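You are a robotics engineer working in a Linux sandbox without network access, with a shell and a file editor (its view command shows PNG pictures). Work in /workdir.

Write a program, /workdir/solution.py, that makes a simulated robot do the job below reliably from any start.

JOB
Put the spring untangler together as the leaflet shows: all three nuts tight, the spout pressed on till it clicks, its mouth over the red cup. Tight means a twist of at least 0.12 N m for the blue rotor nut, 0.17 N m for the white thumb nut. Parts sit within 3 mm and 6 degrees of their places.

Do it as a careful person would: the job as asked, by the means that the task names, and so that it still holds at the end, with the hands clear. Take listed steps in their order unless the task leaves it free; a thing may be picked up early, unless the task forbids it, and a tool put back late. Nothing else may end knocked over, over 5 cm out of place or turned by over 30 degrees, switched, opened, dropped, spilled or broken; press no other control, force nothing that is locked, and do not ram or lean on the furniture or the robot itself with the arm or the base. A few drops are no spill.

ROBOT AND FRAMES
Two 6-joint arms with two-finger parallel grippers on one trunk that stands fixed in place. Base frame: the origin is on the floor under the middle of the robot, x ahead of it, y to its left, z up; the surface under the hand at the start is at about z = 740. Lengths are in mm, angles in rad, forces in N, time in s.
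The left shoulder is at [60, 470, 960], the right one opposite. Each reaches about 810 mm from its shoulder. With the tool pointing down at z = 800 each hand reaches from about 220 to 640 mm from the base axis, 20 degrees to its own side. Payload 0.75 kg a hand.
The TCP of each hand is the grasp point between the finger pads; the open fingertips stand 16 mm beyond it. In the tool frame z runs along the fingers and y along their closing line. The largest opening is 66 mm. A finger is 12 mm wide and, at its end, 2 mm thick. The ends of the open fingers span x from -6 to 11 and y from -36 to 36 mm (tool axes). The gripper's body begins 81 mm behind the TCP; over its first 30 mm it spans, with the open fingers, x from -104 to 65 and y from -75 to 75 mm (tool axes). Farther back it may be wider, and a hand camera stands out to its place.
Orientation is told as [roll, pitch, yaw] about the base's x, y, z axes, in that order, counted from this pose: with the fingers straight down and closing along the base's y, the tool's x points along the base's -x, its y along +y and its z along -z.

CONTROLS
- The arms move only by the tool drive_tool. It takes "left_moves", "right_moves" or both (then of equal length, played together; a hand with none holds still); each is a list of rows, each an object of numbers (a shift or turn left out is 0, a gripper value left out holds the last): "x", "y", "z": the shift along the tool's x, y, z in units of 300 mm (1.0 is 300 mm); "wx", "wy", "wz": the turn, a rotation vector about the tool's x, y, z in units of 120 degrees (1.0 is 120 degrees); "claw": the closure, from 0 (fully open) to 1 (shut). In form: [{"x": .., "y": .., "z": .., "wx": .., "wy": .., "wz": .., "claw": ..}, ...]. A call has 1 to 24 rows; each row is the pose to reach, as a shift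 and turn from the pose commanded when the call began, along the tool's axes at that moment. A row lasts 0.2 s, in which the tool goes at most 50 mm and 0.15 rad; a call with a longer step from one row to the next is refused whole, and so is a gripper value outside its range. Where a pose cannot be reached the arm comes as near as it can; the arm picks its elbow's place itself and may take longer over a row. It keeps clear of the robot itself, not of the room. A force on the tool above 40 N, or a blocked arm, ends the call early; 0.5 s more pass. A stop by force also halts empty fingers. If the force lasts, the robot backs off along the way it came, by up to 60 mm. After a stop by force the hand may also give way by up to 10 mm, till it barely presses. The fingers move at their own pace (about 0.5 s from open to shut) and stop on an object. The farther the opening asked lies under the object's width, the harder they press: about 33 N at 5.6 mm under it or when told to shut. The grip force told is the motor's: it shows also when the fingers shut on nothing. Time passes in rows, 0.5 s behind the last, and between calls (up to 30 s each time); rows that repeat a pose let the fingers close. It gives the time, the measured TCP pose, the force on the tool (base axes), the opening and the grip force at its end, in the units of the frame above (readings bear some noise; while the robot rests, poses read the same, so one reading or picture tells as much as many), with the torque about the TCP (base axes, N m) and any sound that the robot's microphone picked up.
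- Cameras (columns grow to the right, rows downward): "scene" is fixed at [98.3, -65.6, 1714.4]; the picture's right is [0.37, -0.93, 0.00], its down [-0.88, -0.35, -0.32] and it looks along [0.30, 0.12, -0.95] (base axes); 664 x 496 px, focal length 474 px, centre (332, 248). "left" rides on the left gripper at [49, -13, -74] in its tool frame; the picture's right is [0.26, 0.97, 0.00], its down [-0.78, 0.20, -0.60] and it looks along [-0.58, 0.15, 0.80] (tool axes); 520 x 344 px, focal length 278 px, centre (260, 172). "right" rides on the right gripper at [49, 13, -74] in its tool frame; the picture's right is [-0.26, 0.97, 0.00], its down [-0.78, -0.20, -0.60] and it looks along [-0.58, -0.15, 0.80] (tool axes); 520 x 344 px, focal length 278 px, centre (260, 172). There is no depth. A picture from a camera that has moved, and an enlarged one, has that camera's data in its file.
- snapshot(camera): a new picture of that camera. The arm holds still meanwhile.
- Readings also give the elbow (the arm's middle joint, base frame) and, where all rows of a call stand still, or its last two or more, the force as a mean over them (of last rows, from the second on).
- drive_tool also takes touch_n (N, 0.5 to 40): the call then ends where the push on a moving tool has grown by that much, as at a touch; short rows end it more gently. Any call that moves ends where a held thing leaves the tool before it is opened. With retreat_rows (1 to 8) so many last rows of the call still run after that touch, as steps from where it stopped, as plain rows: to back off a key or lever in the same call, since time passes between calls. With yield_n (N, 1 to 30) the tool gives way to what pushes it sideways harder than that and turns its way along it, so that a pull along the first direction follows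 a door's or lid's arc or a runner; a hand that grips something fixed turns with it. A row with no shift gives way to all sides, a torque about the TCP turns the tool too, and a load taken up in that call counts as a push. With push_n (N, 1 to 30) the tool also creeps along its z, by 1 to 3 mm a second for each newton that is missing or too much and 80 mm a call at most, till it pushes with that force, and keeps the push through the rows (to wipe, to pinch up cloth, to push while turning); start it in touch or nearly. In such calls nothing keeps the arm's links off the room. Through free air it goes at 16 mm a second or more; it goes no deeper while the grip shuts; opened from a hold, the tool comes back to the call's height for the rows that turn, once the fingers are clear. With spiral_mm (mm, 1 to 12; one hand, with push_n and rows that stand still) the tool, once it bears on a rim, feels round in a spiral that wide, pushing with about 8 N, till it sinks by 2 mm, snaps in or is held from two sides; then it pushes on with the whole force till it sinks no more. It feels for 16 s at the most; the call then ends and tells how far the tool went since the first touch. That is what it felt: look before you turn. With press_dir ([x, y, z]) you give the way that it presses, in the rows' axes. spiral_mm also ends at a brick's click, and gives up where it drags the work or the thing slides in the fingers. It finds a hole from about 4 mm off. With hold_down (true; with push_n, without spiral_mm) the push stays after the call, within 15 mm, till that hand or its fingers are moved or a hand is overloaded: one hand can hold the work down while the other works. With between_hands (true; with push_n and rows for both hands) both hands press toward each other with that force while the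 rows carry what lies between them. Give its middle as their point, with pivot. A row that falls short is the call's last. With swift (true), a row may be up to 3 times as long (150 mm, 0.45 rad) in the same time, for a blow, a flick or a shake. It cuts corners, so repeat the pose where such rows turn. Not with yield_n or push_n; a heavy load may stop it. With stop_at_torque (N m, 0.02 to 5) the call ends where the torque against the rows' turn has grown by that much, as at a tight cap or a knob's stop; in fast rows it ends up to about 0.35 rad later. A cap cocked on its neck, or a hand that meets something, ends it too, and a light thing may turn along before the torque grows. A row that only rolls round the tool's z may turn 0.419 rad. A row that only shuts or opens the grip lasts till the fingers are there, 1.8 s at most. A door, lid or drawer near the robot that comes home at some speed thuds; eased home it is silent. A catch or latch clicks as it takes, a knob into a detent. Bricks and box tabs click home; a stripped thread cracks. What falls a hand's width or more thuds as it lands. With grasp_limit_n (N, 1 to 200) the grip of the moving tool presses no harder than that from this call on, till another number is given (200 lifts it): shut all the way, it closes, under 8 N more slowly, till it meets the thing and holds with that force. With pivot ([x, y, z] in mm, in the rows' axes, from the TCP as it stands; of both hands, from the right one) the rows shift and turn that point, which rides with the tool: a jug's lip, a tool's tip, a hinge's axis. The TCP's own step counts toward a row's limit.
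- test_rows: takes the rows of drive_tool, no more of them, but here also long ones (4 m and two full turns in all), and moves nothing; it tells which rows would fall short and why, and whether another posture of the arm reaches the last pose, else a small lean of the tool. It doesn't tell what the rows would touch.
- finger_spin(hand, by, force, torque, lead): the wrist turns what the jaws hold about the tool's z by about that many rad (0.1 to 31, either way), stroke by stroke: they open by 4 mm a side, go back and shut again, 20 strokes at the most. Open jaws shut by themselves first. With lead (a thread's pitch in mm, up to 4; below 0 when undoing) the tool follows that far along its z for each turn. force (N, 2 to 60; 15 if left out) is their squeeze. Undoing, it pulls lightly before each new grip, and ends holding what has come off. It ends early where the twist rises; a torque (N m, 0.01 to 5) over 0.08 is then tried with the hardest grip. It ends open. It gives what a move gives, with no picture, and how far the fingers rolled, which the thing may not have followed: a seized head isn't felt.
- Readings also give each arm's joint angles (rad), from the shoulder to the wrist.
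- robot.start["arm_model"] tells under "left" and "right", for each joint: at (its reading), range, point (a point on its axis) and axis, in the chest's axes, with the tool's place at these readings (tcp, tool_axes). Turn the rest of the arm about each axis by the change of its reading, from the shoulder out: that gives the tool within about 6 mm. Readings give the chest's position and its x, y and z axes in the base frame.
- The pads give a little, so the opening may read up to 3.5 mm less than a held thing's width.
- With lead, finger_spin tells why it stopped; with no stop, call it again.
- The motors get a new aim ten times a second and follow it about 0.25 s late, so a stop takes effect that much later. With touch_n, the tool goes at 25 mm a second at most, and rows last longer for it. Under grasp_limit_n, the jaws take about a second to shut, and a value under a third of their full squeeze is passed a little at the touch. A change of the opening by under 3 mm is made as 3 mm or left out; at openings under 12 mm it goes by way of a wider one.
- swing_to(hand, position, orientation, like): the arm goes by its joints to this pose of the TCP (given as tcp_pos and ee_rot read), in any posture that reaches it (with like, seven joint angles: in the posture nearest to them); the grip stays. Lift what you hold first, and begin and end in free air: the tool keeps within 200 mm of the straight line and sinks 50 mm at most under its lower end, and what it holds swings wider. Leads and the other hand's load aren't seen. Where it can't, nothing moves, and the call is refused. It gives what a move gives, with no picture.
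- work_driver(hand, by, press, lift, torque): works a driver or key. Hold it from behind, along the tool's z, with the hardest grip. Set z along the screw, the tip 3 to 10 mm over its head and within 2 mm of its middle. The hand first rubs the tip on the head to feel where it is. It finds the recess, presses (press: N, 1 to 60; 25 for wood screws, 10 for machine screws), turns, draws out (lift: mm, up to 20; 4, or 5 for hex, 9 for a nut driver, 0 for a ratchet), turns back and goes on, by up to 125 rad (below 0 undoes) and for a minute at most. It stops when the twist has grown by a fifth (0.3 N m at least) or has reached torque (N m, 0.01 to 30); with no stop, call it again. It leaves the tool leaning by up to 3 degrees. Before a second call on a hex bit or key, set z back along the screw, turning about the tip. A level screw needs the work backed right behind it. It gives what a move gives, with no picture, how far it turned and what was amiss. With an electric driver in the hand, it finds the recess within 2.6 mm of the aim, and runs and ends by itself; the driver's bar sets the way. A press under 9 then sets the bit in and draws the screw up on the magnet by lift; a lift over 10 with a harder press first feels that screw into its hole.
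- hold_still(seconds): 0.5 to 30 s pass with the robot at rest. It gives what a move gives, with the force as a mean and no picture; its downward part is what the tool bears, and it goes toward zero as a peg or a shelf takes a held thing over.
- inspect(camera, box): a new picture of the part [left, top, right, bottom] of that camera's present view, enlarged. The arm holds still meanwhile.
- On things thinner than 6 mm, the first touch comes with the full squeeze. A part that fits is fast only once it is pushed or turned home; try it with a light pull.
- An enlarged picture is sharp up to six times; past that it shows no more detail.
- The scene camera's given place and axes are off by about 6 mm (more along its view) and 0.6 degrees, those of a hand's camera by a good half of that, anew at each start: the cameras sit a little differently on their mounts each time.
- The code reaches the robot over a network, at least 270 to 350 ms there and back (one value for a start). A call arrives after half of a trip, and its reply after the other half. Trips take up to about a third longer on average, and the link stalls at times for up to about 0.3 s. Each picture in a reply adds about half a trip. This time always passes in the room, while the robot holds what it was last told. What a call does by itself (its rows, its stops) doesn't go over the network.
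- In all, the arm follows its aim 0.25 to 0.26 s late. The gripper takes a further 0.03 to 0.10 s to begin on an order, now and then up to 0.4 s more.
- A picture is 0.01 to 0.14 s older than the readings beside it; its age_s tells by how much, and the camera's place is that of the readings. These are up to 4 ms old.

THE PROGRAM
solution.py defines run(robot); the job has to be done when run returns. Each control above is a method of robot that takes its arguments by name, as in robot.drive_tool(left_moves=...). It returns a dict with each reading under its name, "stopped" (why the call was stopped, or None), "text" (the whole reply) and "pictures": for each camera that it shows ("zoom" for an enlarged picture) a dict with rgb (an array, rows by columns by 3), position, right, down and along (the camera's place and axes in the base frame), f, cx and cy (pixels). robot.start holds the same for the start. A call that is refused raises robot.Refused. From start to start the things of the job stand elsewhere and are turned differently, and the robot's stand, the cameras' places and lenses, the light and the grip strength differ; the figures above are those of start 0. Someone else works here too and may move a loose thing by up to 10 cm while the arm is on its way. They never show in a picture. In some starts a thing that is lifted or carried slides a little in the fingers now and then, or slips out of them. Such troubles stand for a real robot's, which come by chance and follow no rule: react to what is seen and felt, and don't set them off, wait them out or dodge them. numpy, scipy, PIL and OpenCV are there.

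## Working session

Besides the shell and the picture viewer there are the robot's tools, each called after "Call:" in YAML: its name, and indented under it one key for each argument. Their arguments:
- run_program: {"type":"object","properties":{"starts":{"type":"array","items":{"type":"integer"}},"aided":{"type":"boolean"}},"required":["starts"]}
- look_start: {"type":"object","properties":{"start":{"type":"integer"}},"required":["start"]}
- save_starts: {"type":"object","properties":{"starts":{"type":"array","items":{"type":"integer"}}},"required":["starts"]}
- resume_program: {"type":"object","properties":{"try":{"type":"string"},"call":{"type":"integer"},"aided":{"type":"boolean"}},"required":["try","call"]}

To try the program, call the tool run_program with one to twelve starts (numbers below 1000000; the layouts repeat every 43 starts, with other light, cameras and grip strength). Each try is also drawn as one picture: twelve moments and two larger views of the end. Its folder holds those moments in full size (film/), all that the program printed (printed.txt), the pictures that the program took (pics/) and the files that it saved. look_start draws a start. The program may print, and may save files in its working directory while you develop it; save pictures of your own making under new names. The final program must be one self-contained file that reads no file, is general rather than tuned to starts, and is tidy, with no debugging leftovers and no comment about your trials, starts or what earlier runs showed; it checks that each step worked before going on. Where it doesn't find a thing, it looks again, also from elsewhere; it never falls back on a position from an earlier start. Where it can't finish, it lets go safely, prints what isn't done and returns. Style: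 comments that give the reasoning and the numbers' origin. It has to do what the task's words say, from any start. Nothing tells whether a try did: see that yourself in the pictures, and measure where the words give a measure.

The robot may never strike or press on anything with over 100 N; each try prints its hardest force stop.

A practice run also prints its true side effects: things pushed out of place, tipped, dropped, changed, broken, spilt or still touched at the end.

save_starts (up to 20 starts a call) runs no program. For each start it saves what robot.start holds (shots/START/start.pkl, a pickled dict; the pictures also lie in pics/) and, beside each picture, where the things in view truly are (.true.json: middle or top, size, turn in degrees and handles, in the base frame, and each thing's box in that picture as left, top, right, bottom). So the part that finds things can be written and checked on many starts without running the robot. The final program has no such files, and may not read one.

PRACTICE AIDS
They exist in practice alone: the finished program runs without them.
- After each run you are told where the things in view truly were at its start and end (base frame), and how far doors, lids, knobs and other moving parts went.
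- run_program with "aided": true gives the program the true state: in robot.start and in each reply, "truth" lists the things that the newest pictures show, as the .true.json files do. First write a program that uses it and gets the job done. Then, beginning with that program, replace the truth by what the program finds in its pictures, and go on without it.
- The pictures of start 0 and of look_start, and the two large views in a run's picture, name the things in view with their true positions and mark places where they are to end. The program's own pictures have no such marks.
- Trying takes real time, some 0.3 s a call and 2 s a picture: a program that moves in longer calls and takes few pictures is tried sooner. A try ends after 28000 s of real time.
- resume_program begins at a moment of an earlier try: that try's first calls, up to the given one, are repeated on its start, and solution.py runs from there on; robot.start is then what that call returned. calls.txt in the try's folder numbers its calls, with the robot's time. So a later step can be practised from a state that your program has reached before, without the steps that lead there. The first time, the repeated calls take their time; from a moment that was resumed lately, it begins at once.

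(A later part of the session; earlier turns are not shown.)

Call:
run_program:
  starts: [325,326,327,328,329,330,331,332,333,334,335,336]
  aided: false

```text
start 325: the program ran to its end; ended at 2866 s after 1873 calls; force stops 0; side effects: none; picture: runs/058_start325/film.png
truly, at the start (base frame, mm): untangler base middle [499.0, -6.0, 823.0], turned 118.0 degrees; orange rotor middle [331.0, 79.0, 748.0], turned -85.0 degrees; clear drum middle [516.0, 177.0, 775.0], turned -64.0 degrees; black drum lid middle [373.0, 174.0, 751.0], turned -91.0 degrees; red catch cup middle [370.0, -241.0, 764.0], turned 12.0 degrees; yellow funnel middle [553.0, -183.0, 778.0], turned 22.0 degrees; blue rotor nut middle [328.0, -175.0, 747.0], turned 44.0 degrees; white thumb nut middle [308.0, 1.0, 747.0], turned 83.0 degrees; white thumb nut middle [286.0, -276.0, 747.0], turned -92.0 degrees; grey outlet spout middle [299.0, -106.0, 749.0], turned 114.0 degrees; steel lever middle [330.0, -393.0, 754.0], turned -180.0 degrees; ram bar middle [400.0, -390.0, 747.0], turned -90.0 degrees; brass thumb nut middle [463.0, -333.0, 747.0], turned -90.0 degrees; brass thumb nut middle [463.0, -393.0, 747.0], turned -90.0 degrees; red spacer middle [523.0, -335.0, 750.0], turned -90.0 degrees; peg board middle [496.0, -184.0, 759.0], turned -92.0 degrees
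truly, at the end (base frame, mm): untangler base middle [344.0, -47.0, 823.0], turned 99.0 degrees; orange rotor middle [349.0, -81.0, 829.0], turned 128.0 degrees; clear drum middle [348.0, -81.0, 847.0], turned -151.0 degrees; black drum lid middle [349.0, -81.0, 893.0], turned 99.0 degrees; red catch cup middle [334.0, 10.0, 836.0], turned -99.0 degrees; yellow funnel middle [351.0, -98.0, 913.0], turned 60.0 degrees; white thumb nut middle [400.0, -72.0, 897.0], turned -36.0 degrees; white thumb nut middle [298.0, -89.0, 897.0], turned -95.0 degrees; grey outlet spout middle [340.0, -25.0, 907.0], turned 99.0 degrees; steel lever middle [330.0, -393.0, 754.0], turned -180.0 degrees; black ball knob middle [330.0, -540.0, 753.0], turned -90.0 degrees; ram bar middle [400.0, -390.0, 747.0], turned -90.0 degrees; brass die middle [400.0, -540.0, 751.0], turned -90.0 degrees; brass thumb nut middle [463.0, -393.0, 747.0], turned -90.0 degrees; brass thumb nut middle [463.0, -333.0, 747.0], turned -90.0 degrees; red spacer middle [523.0, -390.0, 750.0], turned -90.0 degrees
calibrate the cameras on the base
calibrated on 1 + 16 + 15 views, which miss by 1.0 to 4.8 standard deviations
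find the parts
draw the base into reach
  moving the rotor with the left hand
  moving the rotor with the right hand
  moving the white nut with the right hand
  moving the spout with the left hand
  drawing the base by [-188.  -28.] mm with the right hand
  drawing the base by [-91. -62.] mm with the right hand
put the rotor on
screw the blue nut tight
  the blue nut doesn't go on
  the blue nut doesn't go on
  the blue nut doesn't go on
  the blue nut doesn't go on
  moving the blue nut with the right hand
put the drum on
put the lid on
run the first white nut down
screw the second white nut tight
  moving the white nut with the right hand
screw the first white nut tight
put the cup in its dish
press the spout on
  passing the spout to the right hand
put the funnel in its socket
look the work over
All steps are done.

start 326: the program ran to its end; ended at 1739 s after 1048 calls; force stops 0; side effects: none; picture: runs/058_start326/film.png
truly, at the start (base frame, mm): untangler base middle [558.0, 9.0, 823.0], turned -98.0 degrees; orange rotor middle [335.0, 73.0, 748.0], turned -169.0 degrees; clear drum middle [593.0, 221.0, 775.0], turned -89.0 degrees; black drum lid middle [441.0, 215.0, 751.0], turned 35.0 degrees; red catch cup middle [430.0, -61.0, 764.0], turned -107.0 degrees; yellow funnel middle [582.0, -231.0, 778.0], turned 23.0 degrees; blue rotor nut middle [582.0, 147.0, 747.0], turned 83.0 degrees; white thumb nut middle [290.0, -114.0, 747.0], turned -171.0 degrees; white thumb nut middle [326.0, -208.0, 747.0], turned 137.0 degrees; grey outlet spout middle [328.0, 8.0, 749.0], turned -160.0 degrees; peg board middle [516.0, -228.0, 759.0], turned -120.0 degrees; brass thumb nut middle [463.0, -333.0, 747.0], turned -90.0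 degrees; ram bar middle [400.0, -390.0, 747.0], turned -90.0 degrees; steel lever middle [330.0, -393.0, 754.0], turned 180.0 degrees; red spacer middle [523.0, -335.0, 750.0], turned -90.0 degrees; brass thumb nut middle [463.0, -393.0, 747.0], turned -90.0 degrees
truly, at the end (base frame, mm): untangler base middle [461.0, 143.0, 823.0], turned -47.0 degrees; orange rotor middle [438.0, 168.0, 829.0], turned -62.0 degrees; clear drum middle [437.0, 168.0, 847.0], turned -29.0 degrees; black drum lid middle [438.0, 167.0, 893.0], turned -47.0 degrees; red catch cup middle [500.0, 101.0, 836.0], turned -93.0 degrees; yellow funnel middle [426.0, 180.0, 913.0], turned 78.0 degrees; blue rotor nut middle [438.0, 168.0, 844.0], turned 166.0 degrees; white thumb nut middle [476.0, 203.0, 897.0], turned 136.0 degrees; white thumb nut middle [400.0, 133.0, 897.0], turned -149.0 degrees; grey outlet spout middle [476.0, 127.0, 907.0], turned -46.0 degrees; steel lever middle [330.0, -393.0, 754.0], turned 180.0 degrees; black ball knob middle [330.0, -540.0, 753.0], turned -90.0 degrees; ram bar middle [400.0, -390.0, 747.0], turned -90.0 degrees; brass die middle [400.0, -540.0, 751.0], turned -90.0 degrees; brass thumb nut middle [463.0, -393.0, 747.0], turned -90.0 degrees; brass thumb nut middle [463.0, -333.0, 747.0], turned -90.0 degrees
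calibrate the cameras on the base
calibrated on 1 + 16 + 16 views, which miss by 0.7 to 2.3 standard deviations
find the parts
draw the base into reach
  moving the blue nut with the left hand
  moving the lid with the left hand
  drawing the base by [-127.  128.] mm with the left hand
put the rotor on
screw the blue nut tight
put the drum on
put the lid on
run the first white nut down
  moving the white nut with the right hand
screw the second white nut tight
  moving the white nut with the right hand
screw the first white nut tight
put the cup in its dish
press the spout on
  passing the spout to the left hand
put the funnel in its socket
  moving the funnel with the right hand
look the work over
All steps are done.

start 327: the program ran to its end; ended at 1546 s after 931 calls; force stops 0; side effects: none; picture: runs/058_start327/film.png
truly, at the start (base frame, mm): untangler base middle [532.0, 118.0, 823.0], turned 86.0 degrees; orange rotor middle [391.0, 218.0, 748.0], turned 154.0 degrees; clear drum middle [550.0, 365.0, 775.0], turned -94.0 degrees; black drum lid middle [353.0, 373.0, 751.0], turned 62.0 degrees; red catch cup middle [424.0, -20.0, 764.0], turned 176.0 degrees; yellow funnel middle [412.0, -143.0, 766.0], turned 7.0 degrees; blue rotor nut middle [416.0, 104.0, 747.0], turned -2.0 degrees; white thumb nut middle [560.0, 242.0, 747.0], turned 175.0 degrees; white thumb nut middle [311.0, 45.0, 747.0], turned 24.0 degrees; grey outlet spout middle [308.0, 137.0, 749.0], turned -81.0 degrees; brass thumb nut middle [433.0, -173.0, 747.0], turned -84.0 degrees; steel lever middle [330.0, -243.0, 754.0], turned 180.0 degrees; ram bar middle [376.0, -237.0, 747.0], turned -84.0 degrees; peg board middle [535.0, -51.0, 759.0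], turned -90.0 degrees; brass thumb nut middle [463.0, -243.0, 747.0], turned -90.0 degrees; red spacer middle [523.0, -185.0, 750.0], turned -90.0 degrees
truly, at the end (base frame, mm): untangler base middle [429.0, 188.0, 823.0], turned 110.0 degrees; orange rotor middle [440.0, 156.0, 829.0], turned 170.0 degrees; clear drum middle [441.0, 157.0, 847.0], turned -178.0 degrees; black drum lid middle [440.0, 156.0, 893.0], turned 110.0 degrees; red catch cup middle [410.0, 243.0, 836.0], turned -165.0 degrees; yellow funnel middle [446.0, 139.0, 913.0], turned 17.0 degrees; blue rotor nut middle [440.0, 156.0, 844.0], turned 179.0 degrees; white thumb nut middle [489.0, 174.0, 897.0], turned -43.0 degrees; white thumb nut middle [391.0, 139.0, 897.0], turned 91.0 degrees; grey outlet spout middle [421.0, 209.0, 907.0], turned 109.0 degrees; black ball knob middle [330.0, -390.0, 753.0], turned -90.0 degrees; brass die middle [400.0, -390.0, 751.0], turned -90.0 degrees; steel lever middle [330.0, -243.0, 754.0], turned 180.0 degrees; blue bridge middle [382.0, -560.0, 765.0], turned -90.0 degrees; ram bar middle [376.0, -237.0, 747.0], turned -84.0 degrees; brass thumb nut middle [463.0, -243.0, 747.0], turned -90.0 degrees
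calibrate the cameras on the base
calibrated on 1 + 16 + 16 views, which miss by 1.0 to 5.6 standard deviations
find the parts
draw the base into reach
  moving the rotor with the left hand
  moving the blue nut with the left hand
  moving the spout with the left hand
  drawing the base by [-105.   48.] mm with the left hand
  drawing the base by [-74.  55.] mm with the left hand
put the rotor on
screw the blue nut tight
put the drum on
put the lid on
run the first white nut down
screw the second white nut tight
screw the first white nut tight
put the cup in its dish
press the spout on
  passing the spout to the left hand
put the funnel in its socket
look the work over
All steps are done.

start 328: the program ran to its end; ended at 1549 s after 890 calls; force stops 0; side effects: none; picture: runs/058_start328/film.png
truly, at the start (base frame, mm): untangler base middle [460.0, -14.0, 823.0], turned -90.0 degrees; orange rotor middle [301.0, 14.0, 748.0], turned -4.0 degrees; clear drum middle [557.0, 162.0, 775.0], turned 77.0 degrees; black drum lid middle [380.0, 182.0, 751.0], turned 26.0 degrees; red catch cup middle [356.0, -161.0, 764.0], turned 23.0 degrees; yellow funnel middle [340.0, -276.0, 766.0], turned -116.0 degrees; blue rotor nut middle [313.0, -49.0, 747.0], turned 172.0 degrees; white thumb nut middle [263.0, 191.0, 747.0], turned 148.0 degrees; white thumb nut middle [586.0, -50.0, 747.0], turned -131.0 degrees; grey outlet spout middle [450.0, -298.0, 749.0], turned -14.0 degrees; peg board middle [485.0, -201.0, 759.0], turned -90.0 degrees; brass thumb nut middle [413.0, -333.0, 747.0], turned -90.0 degrees; red spacer middle [455.0, -350.0, 750.0], turned -88.0 degrees; ram bar middle [350.0, -390.0, 747.0], turned -90.0 degrees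; brass thumb nut middle [413.0, -393.0, 747.0], turned -90.0 degrees; steel lever middle [280.0, -393.0, 754.0], turned -180.0 degrees
truly, at the end (base frame, mm): untangler base middle [406.0, 103.0, 823.0], turned -65.0 degrees; orange rotor middle [391.0, 134.0, 829.0], turned 101.0 degrees; clear drum middle [391.0, 134.0, 847.0], turned 133.0 degrees; black drum lid middle [392.0, 134.0, 893.0], turned -64.0 degrees; red catch cup middle [432.0, 51.0, 836.0], turned 155.0 degrees; yellow funnel middle [384.0, 150.0, 913.0], turned 58.0 degrees; white thumb nut middle [438.0, 156.0, 897.0], turned 118.0 degrees; white thumb nut middle [344.0, 111.0, 897.0], turned -20.0 degrees; grey outlet spout middle [416.0, 83.0, 907.0], turned -64.0 degrees; steel lever middle [280.0, -393.0, 754.0], turned -180.0 degrees; ram bar middle [350.0, -390.0, 747.0], turned -90.0 degrees; black ball knob middle [280.0, -540.0, 753.0], turned -90.0 degrees; brass thumb nut middle [413.0, -393.0, 747.0], turned -90.0 degrees; brass die middle [350.0, -540.0, 751.0], turned -90.0 degrees; brass thumb nut middle [413.0, -333.0, 747.0], turned -90.0 degrees; red spacer middle [455.0, -350.0, 750.0], turned -88.0 degrees
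calibrate the cameras on the base
calibrated on 1 + 16 + 16 views, which miss by 1.1 to 4.2 standard deviations
find the parts
draw the base into reach
  moving the lid with the left hand
  drawing the base by [-68. 111.] mm with the left hand
put the rotor on
screw the blue nut tight
put the drum on
put the lid on
run the first white nut down
screw the second white nut tight
  moving the white nut with the right hand
screw the first white nut tight
put the cup in its dish
press the spout on
  passing the spout to the left hand
put the funnel in its socket
look the work over
All steps are done.

start 329: the program ran to its end; ended at 1766 s after 1042 calls; force stops 0; side effects: none; picture: runs/058_start329/film.png
truly, at the start (base frame, mm): untangler base middle [546.0, 74.0, 823.0], turned -79.0 degrees; orange rotor middle [341.0, 60.0, 748.0], turned 49.0 degrees; clear drum middle [589.0, 252.0, 775.0], turned -60.0 degrees; black drum lid middle [332.0, 236.0, 751.0], turned 74.0 degrees; red catch cup middle [382.0, -160.0, 764.0], turned 113.0 degrees; yellow funnel middle [583.0, -142.0, 778.0], turned -175.0 degrees; blue rotor nut middle [277.0, -131.0, 747.0], turned 139.0 degrees; white thumb nut middle [404.0, -84.0, 747.0], turned -158.0 degrees; white thumb nut middle [395.0, -33.0, 747.0], turned -86.0 degrees; grey outlet spout middle [316.0, -5.0, 749.0], turned -129.0 degrees; peg board middle [532.0, -174.0, 759.0], turned -80.0 degrees; ram bar middle [400.0, -340.0, 747.0], turned -90.0 degrees; steel lever middle [330.0, -343.0, 754.0], turned 180.0 degrees; red spacer middle [523.0, -285.0, 750.0], turned -90.0 degrees; return spring middle [580.0, -285.0, 762.0], turned -90.0 degrees; red spacer middle [523.0, -340.0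, 750.0], turned -90.0 degrees
truly, at the end (base frame, mm): untangler base middle [438.0, 110.0, 823.0], turned -72.0 degrees; clear drum middle [427.0, 143.0, 847.0], turned -118.0 degrees; black drum lid middle [428.0, 142.0, 893.0], turned -72.0 degrees; red catch cup middle [457.0, 56.0, 836.0], turned 27.0 degrees; yellow funnel middle [422.0, 159.0, 913.0], turned -97.0 degrees; white thumb nut middle [378.0, 126.0, 897.0], turned -78.0 degrees; white thumb nut middle [477.0, 159.0, 897.0], turned -76.0 degrees; grey outlet spout middle [445.0, 89.0, 907.0], turned -72.0 degrees; steel lever middle [330.0, -343.0, 754.0], turned 180.0 degrees; black ball knob middle [330.0, -490.0, 753.0], turned -90.0 degrees; ram bar middle [400.0, -340.0, 747.0], turned -90.0 degrees; brass die middle [400.0, -490.0, 751.0], turned -90.0 degrees; brass thumb nut middle [463.0, -343.0, 747.0], turned -90.0 degrees; brass thumb nut middle [463.0, -283.0, 747.0], turned -90.0 degrees; red spacer middle [523.0, -340.0, 750.0], turned -90.0 degrees
calibrate the cameras on the base
calibrated on 1 + 16 + 16 views, which miss by 0.9 to 3.8 standard deviations
find the parts
draw the base into reach
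  drawing the base by [-102.   42.] mm with the left hand
put the rotor on
  moving the rotor with the right hand
screw the blue nut tight
  moving the blue nut with the right hand
  the blue nut has been moved
  moving the blue nut with the right hand
put the drum on
put the lid on
run the first white nut down
  moving the white nut with the right hand
screw the second white nut tight
  moving the white nut with the right hand
screw the first white nut tight
put the cup in its dish
press the spout on
  passing the spout to the left hand
put the funnel in its socket
look the work over
All steps are done.

start 330: the program ran to its end; ended at 1886 s after 1134 calls; force stops 0; side effects: none; picture: runs/058_start330/film.png
truly, at the start (base frame, mm): untangler base middle [522.0, -26.0, 823.0], turned -162.0 degrees; orange rotor middle [302.0, 5.0, 748.0], turned 64.0 degrees; clear drum middle [541.0, 197.0, 775.0], turned 132.0 degrees; black drum lid middle [402.0, 196.0, 751.0], turned -95.0 degrees; red catch cup middle [354.0, -240.0, 764.0], turned 104.0 degrees; yellow funnel middle [584.0, -259.0, 766.0], turned -129.0 degrees; blue rotor nut middle [315.0, -138.0, 747.0], turned -80.0 degrees; white thumb nut middle [364.0, -167.0, 747.0], turned 59.0 degrees; white thumb nut middle [335.0, 87.0, 747.0], turned -43.0 degrees; grey outlet spout middle [322.0, -23.0, 754.0], turned 74.0 degrees; brass thumb nut middle [463.0, -333.0, 747.0], turned -90.0 degrees; peg board middle [555.0, -191.0, 759.0], turned -95.0 degrees; steel lever middle [330.0, -393.0, 754.0], turned 180.0 degrees; ram bar middle [400.0, -390.0, 747.0], turned -90.0 degrees; red spacer middle [523.0, -335.0, 750.0], turned -90.0 degrees; brass thumb nut middle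 [463.0, -393.0, 747.0], turned -90.0 degrees
truly, at the end (base frame, mm): untangler base middle [364.0, -99.0, 823.0], turned -163.0 degrees; orange rotor middle [397.0, -90.0, 829.0], turned 92.0 degrees; clear drum middle [397.0, -89.0, 847.0], turned 119.0 degrees; black drum lid middle [397.0, -90.0, 893.0], turned -163.0 degrees; red catch cup middle [310.0, -116.0, 836.0], turned 122.0 degrees; yellow funnel middle [415.0, -84.0, 913.0], turned -27.0 degrees; white thumb nut middle [412.0, -139.0, 897.0], turned 83.0 degrees; white thumb nut middle [382.0, -40.0, 897.0], turned 22.0 degrees; grey outlet spout middle [343.0, -106.0, 907.0], turned -163.0 degrees; steel lever middle [330.0, -393.0, 754.0], turned 180.0 degrees; black ball knob middle [330.0, -540.0, 753.0], turned -90.0 degrees; ram bar middle [400.0, -390.0, 747.0], turned -90.0 degrees; brass die middle [400.0, -540.0, 751.0], turned -90.0 degrees; brass thumb nut middle [463.0, -393.0, 747.0], turned -90.0 degrees; brass thumb nut middle [463.0, -333.0, 747.0], turned -90.0 degrees; red spacer middle [488.0, -383.0, 750.0], turned -87.0 degrees
calibrate the cameras on the base
calibrated on 1 + 16 + 16 views, which miss by 0.9 to 7.2 standard deviations
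find the parts
draw the base into reach
  moving the drum with the left hand
  moving the blue nut with the right hand
  moving the white nut with the right hand
  moving the spout with the right hand
  drawing the base by [-153.  -73.] mm with the right hand
put the rotor on
screw the blue nut tight
put the drum on
put the lid on
run the first white nut down
screw the second white nut tight
  moving the white nut with the left hand
screw the first white nut tight
put the cup in its dish
press the spout on
  moving the spout with the right hand
  passing the spout to the right hand
put the funnel in its socket
  the funnel isn't where it was
look the work over
All steps are done.

start 331: the program ran to its end; ended at 1612 s after 973 calls; force stops 0; side effects: none; picture: runs/058_start331/film.png
truly, at the start (base frame, mm): untangler base middle [523.0, 105.0, 823.0], turned -68.0 degrees; orange rotor middle [348.0, 118.0, 748.0], turned 60.0 degrees; clear drum middle [562.0, 293.0, 775.0], turned -135.0 degrees; black drum lid middle [407.0, 307.0, 751.0], turned -80.0 degrees; red catch cup middle [397.0, -144.0, 764.0], turned -141.0 degrees; yellow funnel middle [464.0, -166.0, 758.0], turned -95.0 degrees; blue rotor nut middle [482.0, -34.0, 747.0], turned 19.0 degrees; white thumb nut middle [338.0, -18.0, 747.0], turned -84.0 degrees; white thumb nut middle [275.0, -106.0, 747.0], turned 65.0 degrees; grey outlet spout middle [367.0, -45.0, 749.0], turned 8.0 degrees; brass thumb nut middle [463.0, -233.0, 747.0], turned -90.0 degrees; steel lever middle [330.0, -293.0, 754.0], turned -180.0 degrees; ram bar middle [400.0, -290.0, 747.0], turned -90.0 degrees; brass thumb nut middle [463.0, -293.0, 747.0], turned -90.0 degrees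; peg board middle [542.0, -136.0, 759.0], turned -72.0 degrees; red spacer middle [523.0, -235.0, 750.0], turned -90.0 degrees
truly, at the end (base frame, mm): untangler base middle [447.0, 143.0, 823.0], turned -68.0 degrees; clear drum middle [434.0, 175.0, 847.0], turned -173.0 degrees; black drum lid middle [435.0, 174.0, 893.0], turned -68.0 degrees; red catch cup middle [468.0, 90.0, 836.0], turned -43.0 degrees; yellow funnel middle [429.0, 191.0, 913.0], turned -68.0 degrees; blue rotor nut middle [434.0, 174.0, 844.0], turned -5.0 degrees; white thumb nut middle [483.0, 194.0, 897.0], turned -161.0 degrees; white thumb nut middle [386.0, 155.0, 897.0], turned -6.0 degrees; grey outlet spout middle [455.0, 122.0, 907.0], turned -69.0 degrees; black ball knob middle [330.0, -440.0, 753.0], turned -90.0 degrees; steel lever middle [330.0, -293.0, 754.0], turned -180.0 degrees; brass die middle [400.0, -440.0, 751.0], turned -90.0 degrees; ram bar middle [400.0, -290.0, 747.0], turned -90.0 degrees; brass thumb nut middle [463.0, -293.0, 747.0], turned -90.0 degrees; blue bridge middle [383.0, -610.0, 765.0], turned -90.0 degrees; brass thumb nut middle [463.0, -233.0, 747.0], turned -90.0 degrees
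calibrate the cameras on the base
calibrated on 1 + 16 + 16 views, which miss by 1.0 to 9.3 standard deviations
find the parts
draw the base into reach
  drawing the base by [-68.  42.] mm with the left hand
put the rotor on
  moving the rotor with the left hand
screw the blue nut tight
  moving the blue nut with the right hand
put the drum on
put the lid on
run the first white nut down
screw the second white nut tight
  moving the white nut with the right hand
screw the first white nut tight
put the cup in its dish
press the spout on
  passing the spout to the left hand
put the funnel in its socket
  moving the funnel with the right hand
look the work over
All steps are done.

start 332: the program ran to its end; ended at 1822 s after 1057 calls; force stops 0; side effects: none; picture: runs/058_start332/film.png
truly, at the start (base frame, mm): untangler base middle [521.0, -2.0, 823.0], turned -84.0 degrees; orange rotor middle [301.0, 58.0, 748.0], turned 37.0 degrees; clear drum middle [565.0, 187.0, 775.0], turned 41.0 degrees; black drum lid middle [411.0, 219.0, 751.0], turned 45.0 degrees; red catch cup middle [386.0, -164.0, 764.0], turned -33.0 degrees; yellow funnel middle [529.0, -155.0, 778.0], turned 58.0 degrees; blue rotor nut middle [410.0, 73.0, 747.0], turned -179.0 degrees; white thumb nut middle [336.0, -91.0, 747.0], turned 172.0 degrees; white thumb nut middle [419.0, 118.0, 747.0], turned -1.0 degrees; grey outlet spout middle [387.0, 55.0, 749.0], turned -22.0 degrees; peg board middle [527.0, -205.0, 759.0], turned -113.0 degrees; brass thumb nut middle [463.0, -333.0, 747.0], turned -90.0 degrees; red spacer middle [523.0, -335.0, 750.0], turned -90.0 degrees; ram bar middle [400.0, -390.0, 747.0], turned -90.0 degrees; steel lever middle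 [330.0, -393.0, 754.0], turned -180.0 degrees; brass thumb nut middle [463.0, -393.0, 747.0], turned -90.0 degrees
truly, at the end (base frame, mm): untangler base middle [419.0, 94.0, 823.0], turned -57.0 degrees; clear drum middle [401.0, 122.0, 847.0], turned 28.0 degrees; black drum lid middle [400.0, 122.0, 893.0], turned -57.0 degrees; red catch cup middle [450.0, 46.0, 836.0], turned -120.0 degrees; yellow funnel middle [390.0, 138.0, 913.0], turned 31.0 degrees; white thumb nut middle [356.0, 94.0, 897.0], turned -67.0 degrees; white thumb nut middle [444.0, 151.0, 897.0], turned -96.0 degrees; grey outlet spout middle [430.0, 75.0, 907.0], turned -58.0 degrees; steel lever middle [330.0, -393.0, 754.0], turned -180.0 degrees; black ball knob middle [330.0, -540.0, 753.0], turned -90.0 degrees; ram bar middle [400.0, -390.0, 747.0], turned -90.0 degrees; brass die middle [400.0, -540.0, 751.0], turned -90.0 degrees; brass thumb nut middle [463.0, -393.0, 747.0], turned -90.0 degrees; brass thumb nut middle [463.0, -333.0, 747.0], turned -90.0 degrees; red spacer middle [523.0, -390.0, 750.0], turned -90.0 degrees
calibrate the cameras on the base
calibrated on 1 + 16 + 16 views, which miss by 1.1 to 3.3 standard deviations
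find the parts
draw the base into reach
  moving the blue nut with the left hand
  moving the lid with the left hand
  moving the white nut with the left hand
  moving the spout with the right hand
  drawing the base by [-117.   93.] mm with the left hand
put the rotor on
screw the blue nut tight
put the drum on
put the lid on
run the first white nut down
screw the second white nut tight
  moving the white nut with the right hand
screw the first white nut tight
put the cup in its dish
press the spout on
  passing the spout to the left hand
put the funnel in its socket
look the work over
All steps are done.

start 333: the program ran to its end; ended at 1902 s after 1180 calls; force stops 0; side effects: none; picture: runs/058_start333/film.png
truly, at the start (base frame, mm): untangler base middle [544.0, 16.0, 823.0], turned 177.0 degrees; orange rotor middle [373.0, -5.0, 748.0], turned 175.0 degrees; clear drum middle [599.0, 162.0, 775.0], turned 125.0 degrees; black drum lid middle [394.0, 203.0, 751.0], turned -93.0 degrees; red catch cup middle [424.0, -110.0, 764.0], turned -119.0 degrees; yellow funnel middle [395.0, -279.0, 766.0], turned -167.0 degrees; blue rotor nut middle [336.0, -84.0, 747.0], turned 49.0 degrees; white thumb nut middle [498.0, 152.0, 747.0], turned 30.0 degrees; white thumb nut middle [363.0, 61.0, 747.0], turned -171.0 degrees; grey outlet spout middle [322.0, -124.0, 758.0], turned -112.0 degrees
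truly, at the end (base frame, mm): untangler base middle [358.0, 109.0, 823.0], turned 168.0 degrees; clear drum middle [390.0, 102.0, 847.0], turned 170.0 degrees; black drum lid middle [391.0, 101.0, 893.0], turned 168.0 degrees; red catch cup middle [301.0, 121.0, 836.0], turned -116.0 degrees; yellow funnel middle [409.0, 97.0, 913.0], turned -29.0 degrees; white thumb nut middle [402.0, 152.0, 897.0], turned 155.0 degrees; white thumb nut middle [380.0, 51.0, 897.0], turned -134.0 degrees; grey outlet spout middle [337.0, 114.0, 907.0], turned 167.0 degrees; steel lever middle [330.0, -393.0, 754.0], turned 180.0 degrees; black ball knob middle [330.0, -540.0, 753.0], turned -90.0 degrees; ram bar middle [400.0, -390.0, 747.0], turned -90.0 degrees; brass die middle [400.0, -540.0, 751.0], turned -90.0 degrees; brass thumb nut middle [463.0, -393.0, 747.0], turned -90.0 degrees; brass thumb nut middle [463.0, -333.0, 747.0], turned -90.0 degrees
calibrate the cameras on the base
calibrated on 1 + 16 + 16 views, which miss by 1.3 to 10.0 standard deviations
find the parts
draw the base into reach
  moving the rotor with the right hand
  moving the rotor with the right hand
  moving the white nut with the left hand
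  drawing the base by [-178.   61.] mm with the left hand
  moving the lid with the left hand
  drawing the base by [-3. 17.] mm with the left hand
put the rotor on
screw the blue nut tight
  moving the spout with the right hand
  moving the blue nut with the right hand
put the drum on
put the lid on
run the first white nut down
screw the second white nut tight
  moving the white nut with the left hand
screw the first white nut tight
put the cup in its dish
press the spout on
  passing the spout to the left hand
put the funnel in its socket
look the work over
All steps are done.

start 334: the program ran to its end; ended at 1825 s after 1122 calls; force stops 0; side effects: none; picture: runs/058_start334/film.png
truly, at the start (base frame, mm): untangler base middle [536.0, 8.0, 823.0], turned -81.0 degrees; orange rotor middle [383.0, 69.0, 748.0], turned -178.0 degrees; clear drum middle [566.0, 237.0, 775.0], turned 151.0 degrees; black drum lid middle [368.0, 175.0, 751.0], turned -70.0 degrees; red catch cup middle [311.0, -205.0, 764.0], turned 156.0 degrees; yellow funnel middle [579.0, -237.0, 778.0], turned 35.0 degrees; blue rotor nut middle [324.0, -21.0, 747.0], turned 24.0 degrees; white thumb nut middle [381.0, -61.0, 747.0], turned -148.0 degrees; white thumb nut middle [403.0, -177.0, 747.0], turned 42.0 degrees; grey outlet spout middle [389.0, -83.0, 759.0], turned -51.0 degrees; brass thumb nut middle [463.0, -333.0, 747.0], turned -90.0 degrees; steel lever middle [330.0, -393.0, 754.0], turned 180.0 degrees; peg board middle [533.0, -227.0, 759.0], turned -72.0 degrees; ram bar middle [400.0, -390.0, 747.0], turned -90.0 degrees; red spacer middle [523.0, -335.0, 750.0], turned -90.0 degrees; return spring middle [580.0, -335.0, 762.0],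 turned -90.0 degrees
truly, at the end (base frame, mm): untangler base middle [407.0, 103.0, 823.0], turned -81.0 degrees; clear drum middle [402.0, 137.0, 847.0], turned -156.0 degrees; black drum lid middle [402.0, 136.0, 893.0], turned -81.0 degrees; red catch cup middle [417.0, 46.0, 836.0], turned 0.0 degrees; yellow funnel middle [399.0, 154.0, 913.0], turned 135.0 degrees; white thumb nut middle [453.0, 145.0, 897.0], turned -26.0 degrees; white thumb nut middle [350.0, 128.0, 897.0], turned 106.0 degrees; grey outlet spout middle [411.0, 81.0, 907.0], turned -81.0 degrees; steel lever middle [330.0, -393.0, 754.0], turned 180.0 degrees; ram bar middle [400.0, -390.0, 747.0], turned -90.0 degrees; black ball knob middle [330.0, -540.0, 753.0], turned -90.0 degrees; brass die middle [400.0, -540.0, 751.0], turned -90.0 degrees; brass thumb nut middle [463.0, -393.0, 747.0], turned -90.0 degrees; brass thumb nut middle [463.0, -333.0, 747.0], turned -90.0 degrees; red spacer middle [523.0, -390.0, 750.0], turned -90.0 degrees; red spacer middle [523.0, -335.0, 750.0], turned -90.0 degrees
calibrate the cameras on the base
calibrated on 1 + 16 + 16 views, which miss by 0.8 to 3.8 standard deviations
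find the parts
  moving the spout with the right hand
draw the base into reach
  moving the rotor with the left hand
  moving the lid with the left hand
  drawing the base by [-127.   98.] mm with the left hand
put the rotor on
screw the blue nut tight
put the drum on
put the lid on
run the first white nut down
  moving the white nut with the right hand
screw the second white nut tight
  moving the white nut with the right hand
screw the first white nut tight
put the cup in its dish
press the spout on
  passing the spout to the left hand
put the funnel in its socket
look the work over
All steps are done.

start 335: the program ran to its end; ended at 1765 s after 995 calls; force stops 0; side effects: none; picture: runs/058_start335/film.png
truly, at the start (base frame, mm): untangler base middle [510.0, 36.0, 823.0], turned -90.0 degrees; orange rotor middle [370.0, 124.0, 748.0], turned -40.0 degrees; clear drum middle [598.0, 240.0, 775.0], turned 60.0 degrees; black drum lid middle [375.0, 248.0, 751.0], turned 65.0 degrees; red catch cup middle [343.0, -158.0, 764.0], turned 47.0 degrees; yellow funnel middle [405.0, -21.0, 766.0], turned -2.0 degrees; blue rotor nut middle [362.0, 47.0, 747.0], turned -160.0 degrees; white thumb nut middle [409.0, 52.0, 747.0], turned -14.0 degrees; white thumb nut middle [272.0, -23.0, 747.0], turned 2.0 degrees; grey outlet spout middle [617.0, 76.0, 749.0], turned -49.0 degrees; brass thumb nut middle [463.0, -283.0, 747.0], turned -90.0 degrees; peg board middle [535.0, -151.0, 759.0], turned -90.0 degrees; ram bar middle [400.0, -340.0, 747.0], turned -90.0 degrees; red spacer middle [523.0, -285.0, 750.0], turned -90.0 degrees; brass thumb nut middle [463.0, -343.0, 747.0], turned -90.0 degrees; steel lever middle [330.0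, -343.0, 754.0], turned 180.0 degrees
truly, at the end (base frame, mm): untangler base middle [408.0, 97.0, 823.0], turned -78.0 degrees; orange rotor middle [401.0, 131.0, 829.0], turned -3.0 degrees; clear drum middle [401.0, 130.0, 847.0], turned 119.0 degrees; black drum lid middle [402.0, 130.0, 893.0], turned -78.0 degrees; red catch cup middle [421.0, 41.0, 836.0], turned -61.0 degrees; yellow funnel middle [398.0, 148.0, 913.0], turned -3.0 degrees; white thumb nut middle [452.0, 141.0, 897.0], turned -96.0 degrees; white thumb nut middle [350.0, 120.0, 897.0], turned 119.0 degrees; grey outlet spout middle [412.0, 75.0, 907.0], turned -81.0 degrees; steel lever middle [330.0, -343.0, 754.0], turned 180.0 degrees; black ball knob middle [330.0, -490.0, 753.0], turned -90.0 degrees; ram bar middle [400.0, -340.0, 747.0], turned -90.0 degrees; brass die middle [400.0, -490.0, 751.0], turned -90.0 degrees; brass thumb nut middle [463.0, -343.0, 747.0], turned -90.0 degrees; brass thumb nut middle [463.0, -283.0, 747.0], turned -90.0 degrees; red spacer middle [523.0, -340.0, 750.0], turned -90.0 degrees
calibrate the cameras on the base
calibrated on 1 + 16 + 15 views, which miss by 0.8 to 4.3 standard deviations
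find the parts
draw the base into reach
  moving the rotor with the left hand
  moving the blue nut with the left hand
  moving the white nut with the left hand
  moving the funnel with the right hand
  drawing the base by [-102.   63.] mm with the left hand
put the rotor on
screw the blue nut tight
put the drum on
put the lid on
run the first white nut down
screw the second white nut tight
screw the first white nut tight
put the cup in its dish
press the spout on
  moving the spout with the left hand
  passing the spout to the left hand
put the funnel in its socket
look the work over
All steps are done.

start 336: the program ran to its end; ended at 1990 s after 1154 calls; force stops 0; side effects: none; picture: runs/058_start336/film.png
truly, at the start (base frame, mm): untangler base middle [462.0, 54.0, 823.0], turned -86.0 degrees; orange rotor middle [346.0, 86.0, 748.0], turned -176.0 degrees; clear drum middle [511.0, 215.0, 775.0], turned 95.0 degrees; black drum lid middle [295.0, 206.0, 751.0], turned -80.0 degrees; red catch cup middle [245.0, 18.0, 764.0], turned -158.0 degrees; yellow funnel middle [489.0, -131.0, 778.0], turned 159.0 degrees; blue rotor nut middle [565.0, 88.0, 747.0], turned -131.0 degrees; white thumb nut middle [237.0, 90.0, 747.0], turned 103.0 degrees; white thumb nut middle [389.0, -201.0, 747.0], turned -13.0 degrees; grey outlet spout middle [331.0, -35.0, 749.0], turned -52.0 degrees; peg board middle [489.0, -148.0, 759.0], turned -96.0 degrees; brass thumb nut middle [413.0, -283.0, 747.0], turned -90.0 degrees; ram bar middle [350.0, -340.0, 747.0], turned -90.0 degrees; steel lever middle [280.0, -343.0, 754.0], turned 180.0 degrees; red spacer middle [473.0, -285.0, 750.0], turned -90.0 degrees; brass thumb nut middle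 [413.0, -343.0, 747.0], turned -90.0 degrees
truly, at the end (base frame, mm): untangler base middle [352.0, 132.0, 823.0], turned -76.0 degrees; orange rotor middle [344.0, 165.0, 829.0], turned 134.0 degrees; clear drum middle [344.0, 165.0, 847.0], turned -176.0 degrees; black drum lid middle [345.0, 165.0, 893.0], turned -76.0 degrees; red catch cup middle [367.0, 75.0, 836.0], turned -69.0 degrees; yellow funnel middle [340.0, 182.0, 913.0], turned 127.0 degrees; white thumb nut middle [394.0, 177.0, 897.0], turned 111.0 degrees; white thumb nut middle [293.0, 152.0, 897.0], turned -166.0 degrees; grey outlet spout middle [359.0, 110.0, 907.0], turned -75.0 degrees; steel lever middle [280.0, -343.0, 754.0], turned 180.0 degrees; black ball knob middle [280.0, -490.0, 753.0], turned -90.0 degrees; ram bar middle [350.0, -340.0, 747.0], turned -90.0 degrees; brass die middle [350.0, -490.0, 751.0], turned -90.0 degrees; brass thumb nut middle [413.0, -343.0, 747.0], turned -90.0 degrees; brass thumb nut middle [413.0, -283.0, 747.0], turned -90.0 degrees; red spacer middle [473.0, -340.0, 750.0], turned -90.0 degrees
calibrate the cameras on the base
calibrated on 1 + 16 + 16 views, which miss by 0.9 to 2.3 standard deviations
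find the parts
draw the base into reach
  moving the rotor with the left hand
  moving the lid with the left hand
  drawing the base by [-88.  48.] mm with the left hand
  moving the rotor with the left hand
  moving the lid with the left hand
  drawing the base by [-13.  27.] mm with the left hand
put the rotor on
screw the blue nut tight
  moving the blue nut with the left hand
put the drum on
put the lid on
run the first white nut down
screw the second white nut tight
  moving the white nut with the right hand
  the white nut isn't where it was
  moving the white nut with the right hand
screw the first white nut tight
put the cup in its dish
press the spout on
  passing the spout to the left hand
put the funnel in its socket
look the work over
All steps are done.
```

View /workdir/runs/058_start325/film.png

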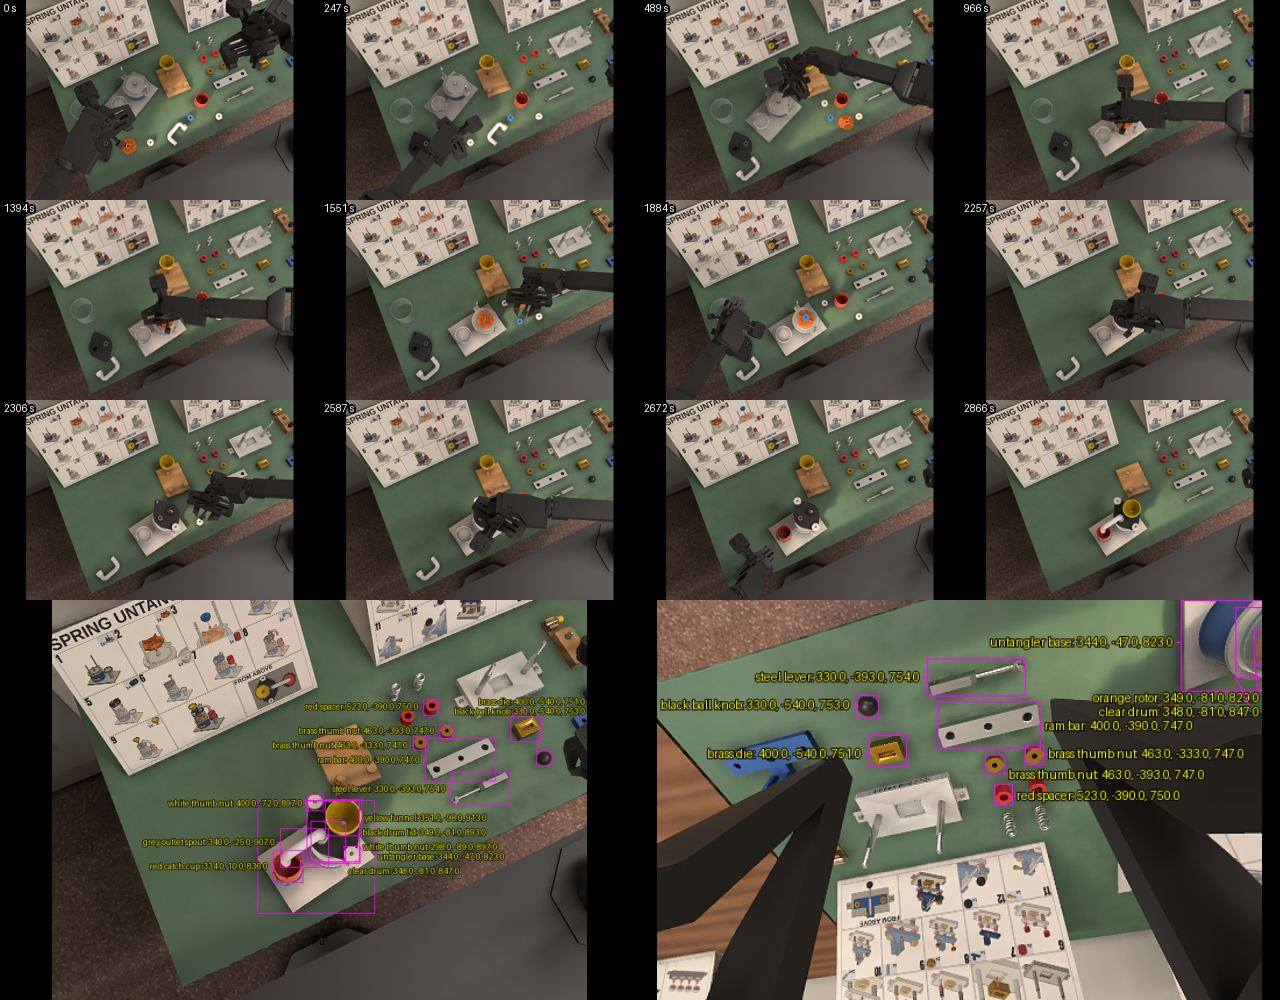

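```bash
cd /workdir; ls runs/058_start325 runs/058_start325/film; ls runs/058_start325/pics | wc -l; cat runs/058_start325/printed.txt | head -50; sed -n 1,5p runs/058_start325/calls.txt
```

```text
runs/058_start325:
calls.txt
film
film.png
pics
printed.txt
solution.py

runs/058_start325/film:
00_0s.png
01_247s.png
02_489s.png
03_966s.png
04_1394s.png
05_1551s.png
06_1884s.png
07_2257s.png
08_2306s.png
09_2587s.png
10_2672s.png
11_2866s.png
938
calibrate the cameras on the base
calibrated on 1 + 16 + 15 views, which miss by 1.0 to 4.8 standard deviations
find the parts
draw the base into reach
  moving the rotor with the left hand
  moving the rotor with the right hand
  moving the white nut with the right hand
  moving the spout with the left hand
  drawing the base by [-188.  -28.] mm with the right hand
  drawing the base by [-91. -62.] mm with the right hand
put the rotor on
screw the blue nut tight
  the blue nut doesn't go on
  the blue nut doesn't go on
  the blue nut doesn't go on
  the blue nut doesn't go on
  moving the blue nut with the right hand
put the drum on
put the lid on
run the first white nut down
screw the second white nut tight
  moving the white nut with the right hand
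screw the first white nut tight
put the cup in its dish
press the spout on
  passing the spout to the right hand
put the funnel in its socket
look the work over
All steps are done.
1 3.5 s drive_tool
2 5.8 s drive_tool
3 6.3 s inspect
4 7.1 s inspect
5 8.2 s inspect
```

```bash
cd /workdir && ls runs/058_start325/pics | sed -n '300,420p' | tr '\n' ' '; echo; awk '$2>900 && $2<1700' runs/058_start325/calls.txt | grep -v drive_tool | awk '{printf "%s:%s:%s ", $1,$2,$4}' | cut -c1-3000
```

```text
139_zoom.png 1403_zoom.json 1403_zoom.png 140_zoom.json 140_zoom.png 1414_left.json 1414_left.png 1417_zoom.json 1417_zoom.png 141_zoom.json 141_zoom.png 1420_zoom.json 1420_zoom.png 1421_zoom.json 1421_zoom.png 1424_left.json 1424_left.png 1426_left.json 1426_left.png 1427_zoom.json 1427_zoom.png 142_zoom.json 142_zoom.png 143_zoom.json 143_zoom.png 1446_left.json 1446_left.png 144_zoom.json 144_zoom.png 1451_zoom.json 1451_zoom.png 1452_zoom.json 1452_zoom.png 1454_scene.json 1454_scene.png 1458_scene.json 1458_scene.png 1459_right.json 1459_right.png 145_zoom.json 145_zoom.png 1460_zoom.json 1460_zoom.png 1461_zoom.json 1461_zoom.png 1465_zoom.json 1465_zoom.png 147_zoom.json 147_zoom.png 1480_zoom.json 1480_zoom.png 1482_zoom.json 1482_zoom.png 1483_zoom.json 1483_zoom.png 1485_zoom.json 1485_zoom.png 1486_zoom.json 1486_zoom.png 148_zoom.json 148_zoom.png 149_zoom.json 149_zoom.png 150_zoom.json 150_zoom.png 1518_zoom.json 1518_zoom.png 151_zoom.json 151_zoom.png 1523_zoom.json 1523_zoom.png 1524_zoom.json 1524_zoom.png 1527_zoom.json 1527_zoom.png 1528_zoom.json 1528_zoom.png 1529_zoom.json 1529_zoom.png 152_zoom.json 152_zoom.png 153_zoom.json 153_zoom.png 1548_zoom.json 1548_zoom.png 154_zoom.json 154_zoom.png 1553_zoom.json 1553_zoom.png 1558_zoom.json 1558_zoom.png 155_zoom.json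 155_zoom.png 1561_zoom.json 1561_zoom.png 1566_zoom.json 1566_zoom.png 156_zoom.json 156_zoom.png 1576_scene.json 1576_scene.png 1579_scene.json 1579_scene.png 157_zoom.json 157_zoom.png 1580_right.json 1580_right.png 1581_zoom.json 1581_zoom.png 1588_zoom.json 1588_zoom.png 158_zoom.json 158_zoom.png 1595_zoom.json 1595_zoom.png 1596_scene.json 1596_scene.png 1598_scene.json 1598_scene.png 1599_zoom.json 1599_zoom.png 
612:917.8:inspect 613:918.5:snapshot 636:947.0:inspect 637:947.6:snapshot 661:976.9:inspect 662:977.5:snapshot 709:1035.9:snapshot 711:1040.9:snapshot 712:1041.6:inspect 721:1056.7:inspect 723:1061.2:inspect 724:1062.0:inspect 725:1062.7:inspect 726:1063.4:inspect 727:1064.1:inspect 728:1064.8:inspect 729:1065.5:inspect 730:1066.2:inspect 731:1066.9:inspect 733:1070.0:snapshot 736:1075.8:snapshot 737:1076.5:snapshot 738:1077.2:inspect 741:1081.3:inspect 756:1100.8:inspect 759:1109.6:inspect 760:1110.2:inspect 762:1112.6:inspect 763:1113.2:snapshot 794:1150.8:inspect 795:1151.5:snapshot 831:1193.7:inspect 832:1194.3:snapshot 857:1224.8:inspect 858:1225.5:snapshot 888:1266.3:inspect 889:1267.0:inspect 890:1267.8:inspect 891:1268.4:inspect 892:1269.3:inspect 893:1270.0:inspect 894:1270.7:inspect 895:1271.4:inspect 897:1277.2:inspect 898:1277.9:inspect 900:1280.2:inspect 901:1280.9:inspect 902:1281.5:snapshot 938:1325.5:inspect 939:1326.2:snapshot 983:1378.4:inspect 984:1379.1:snapshot 1019:1420.5:inspect 1020:1421.3:snapshot 1061:1472.9:snapshot 1063:1477.4:snapshot 1064:1478.1:inspect 1071:1489.5:inspect 1073:1494.1:inspect 1074:1494.8:inspect 1075:1495.5:inspect 1076:1496.2:inspect 1077:1496.9:inspect 1078:1497.6:inspect 1079:1498.2:inspect 1080:1499.0:inspect 1081:1499.7:inspect 1083:1504.4:snapshot 1086:1510.3:snapshot 1087:1511.0:snapshot 1088:1511.6:inspect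 1091:1515.6:inspect 1099:1527.5:inspect 1100:1529.3:snapshot 1102:1532.7:snapshot 1103:1533.4:inspect 1112:1548.6:inspect 1114:1551.2:snapshot 1117:1556.2:snapshot 1118:1557.0:snapshot 1119:1557.7:inspect 1124:1563.9:inspect 1133:1576.9:inspect 1135:1581.2:inspect 1136:1581.8:inspect 1138:1584.2:inspect 1139:1584.8:snapshot 1153:1602.1:inspect 1186:1643.2:inspect 1187:1643.9:inspect 1188:1644.5:inspect 1191:1648.2:inspect 1192:1649.0:inspect 1193:1649.6:inspect 1202:1666.2:snapshot 1211:1683.4:snapshot 1218:1694.7:snapshot 
```

```bash
cd /workdir && cat > /tmp/m.py <<'E'
import sys,glob,cv2,numpy as np
d=sys.argv[1]; out=sys.argv[2]; ids=[int(a) for a in sys.argv[3:]]
ims=[]
for i in ids:
    f=glob.glob(f'{d}/pics/{i:03d}_*.png')
    im=cv2.resize(cv2.imread(f[0]),(400,265)) if f else np.zeros((265,400,3),np.uint8)
    cv2.putText(im,str(i),(4,18),0,0.6,(0,255,255),2); ims.append(im)
while len(ims)%4: ims.append(np.zeros_like(ims[0]))
cv2.imwrite(out,np.vstack([np.hstack(ims[k:k+4]) for k in range(0,len(ims),4)]))
E
awk '$2>700 && $2<920' runs/058_start325/calls.txt | grep -v drive_tool | awk '{printf "%s:%s:%s ", $1,$2,$4}'; echo
python3 /tmp/m.py runs/058_start325 /tmp/a.png 612 613 636 637 661 662 759 760 762 763 794 795 900 902 1138 1139 1153 1186 1187 1188
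```

```text
432:700.7:inspect 433:701.4:snapshot 475:751.5:inspect 476:752.2:snapshot 515:799.0:inspect 516:799.8:snapshot 559:856.1:inspect 560:856.9:inspect 561:857.6:inspect 562:858.3:inspect 563:859.0:inspect 564:859.6:inspect 565:860.3:inspect 566:861.0:inspect 568:866.9:snapshot 569:867.5:inspect 571:869.9:inspect 572:870.5:snapshot 612:917.8:inspect 613:918.5:snapshot 
```

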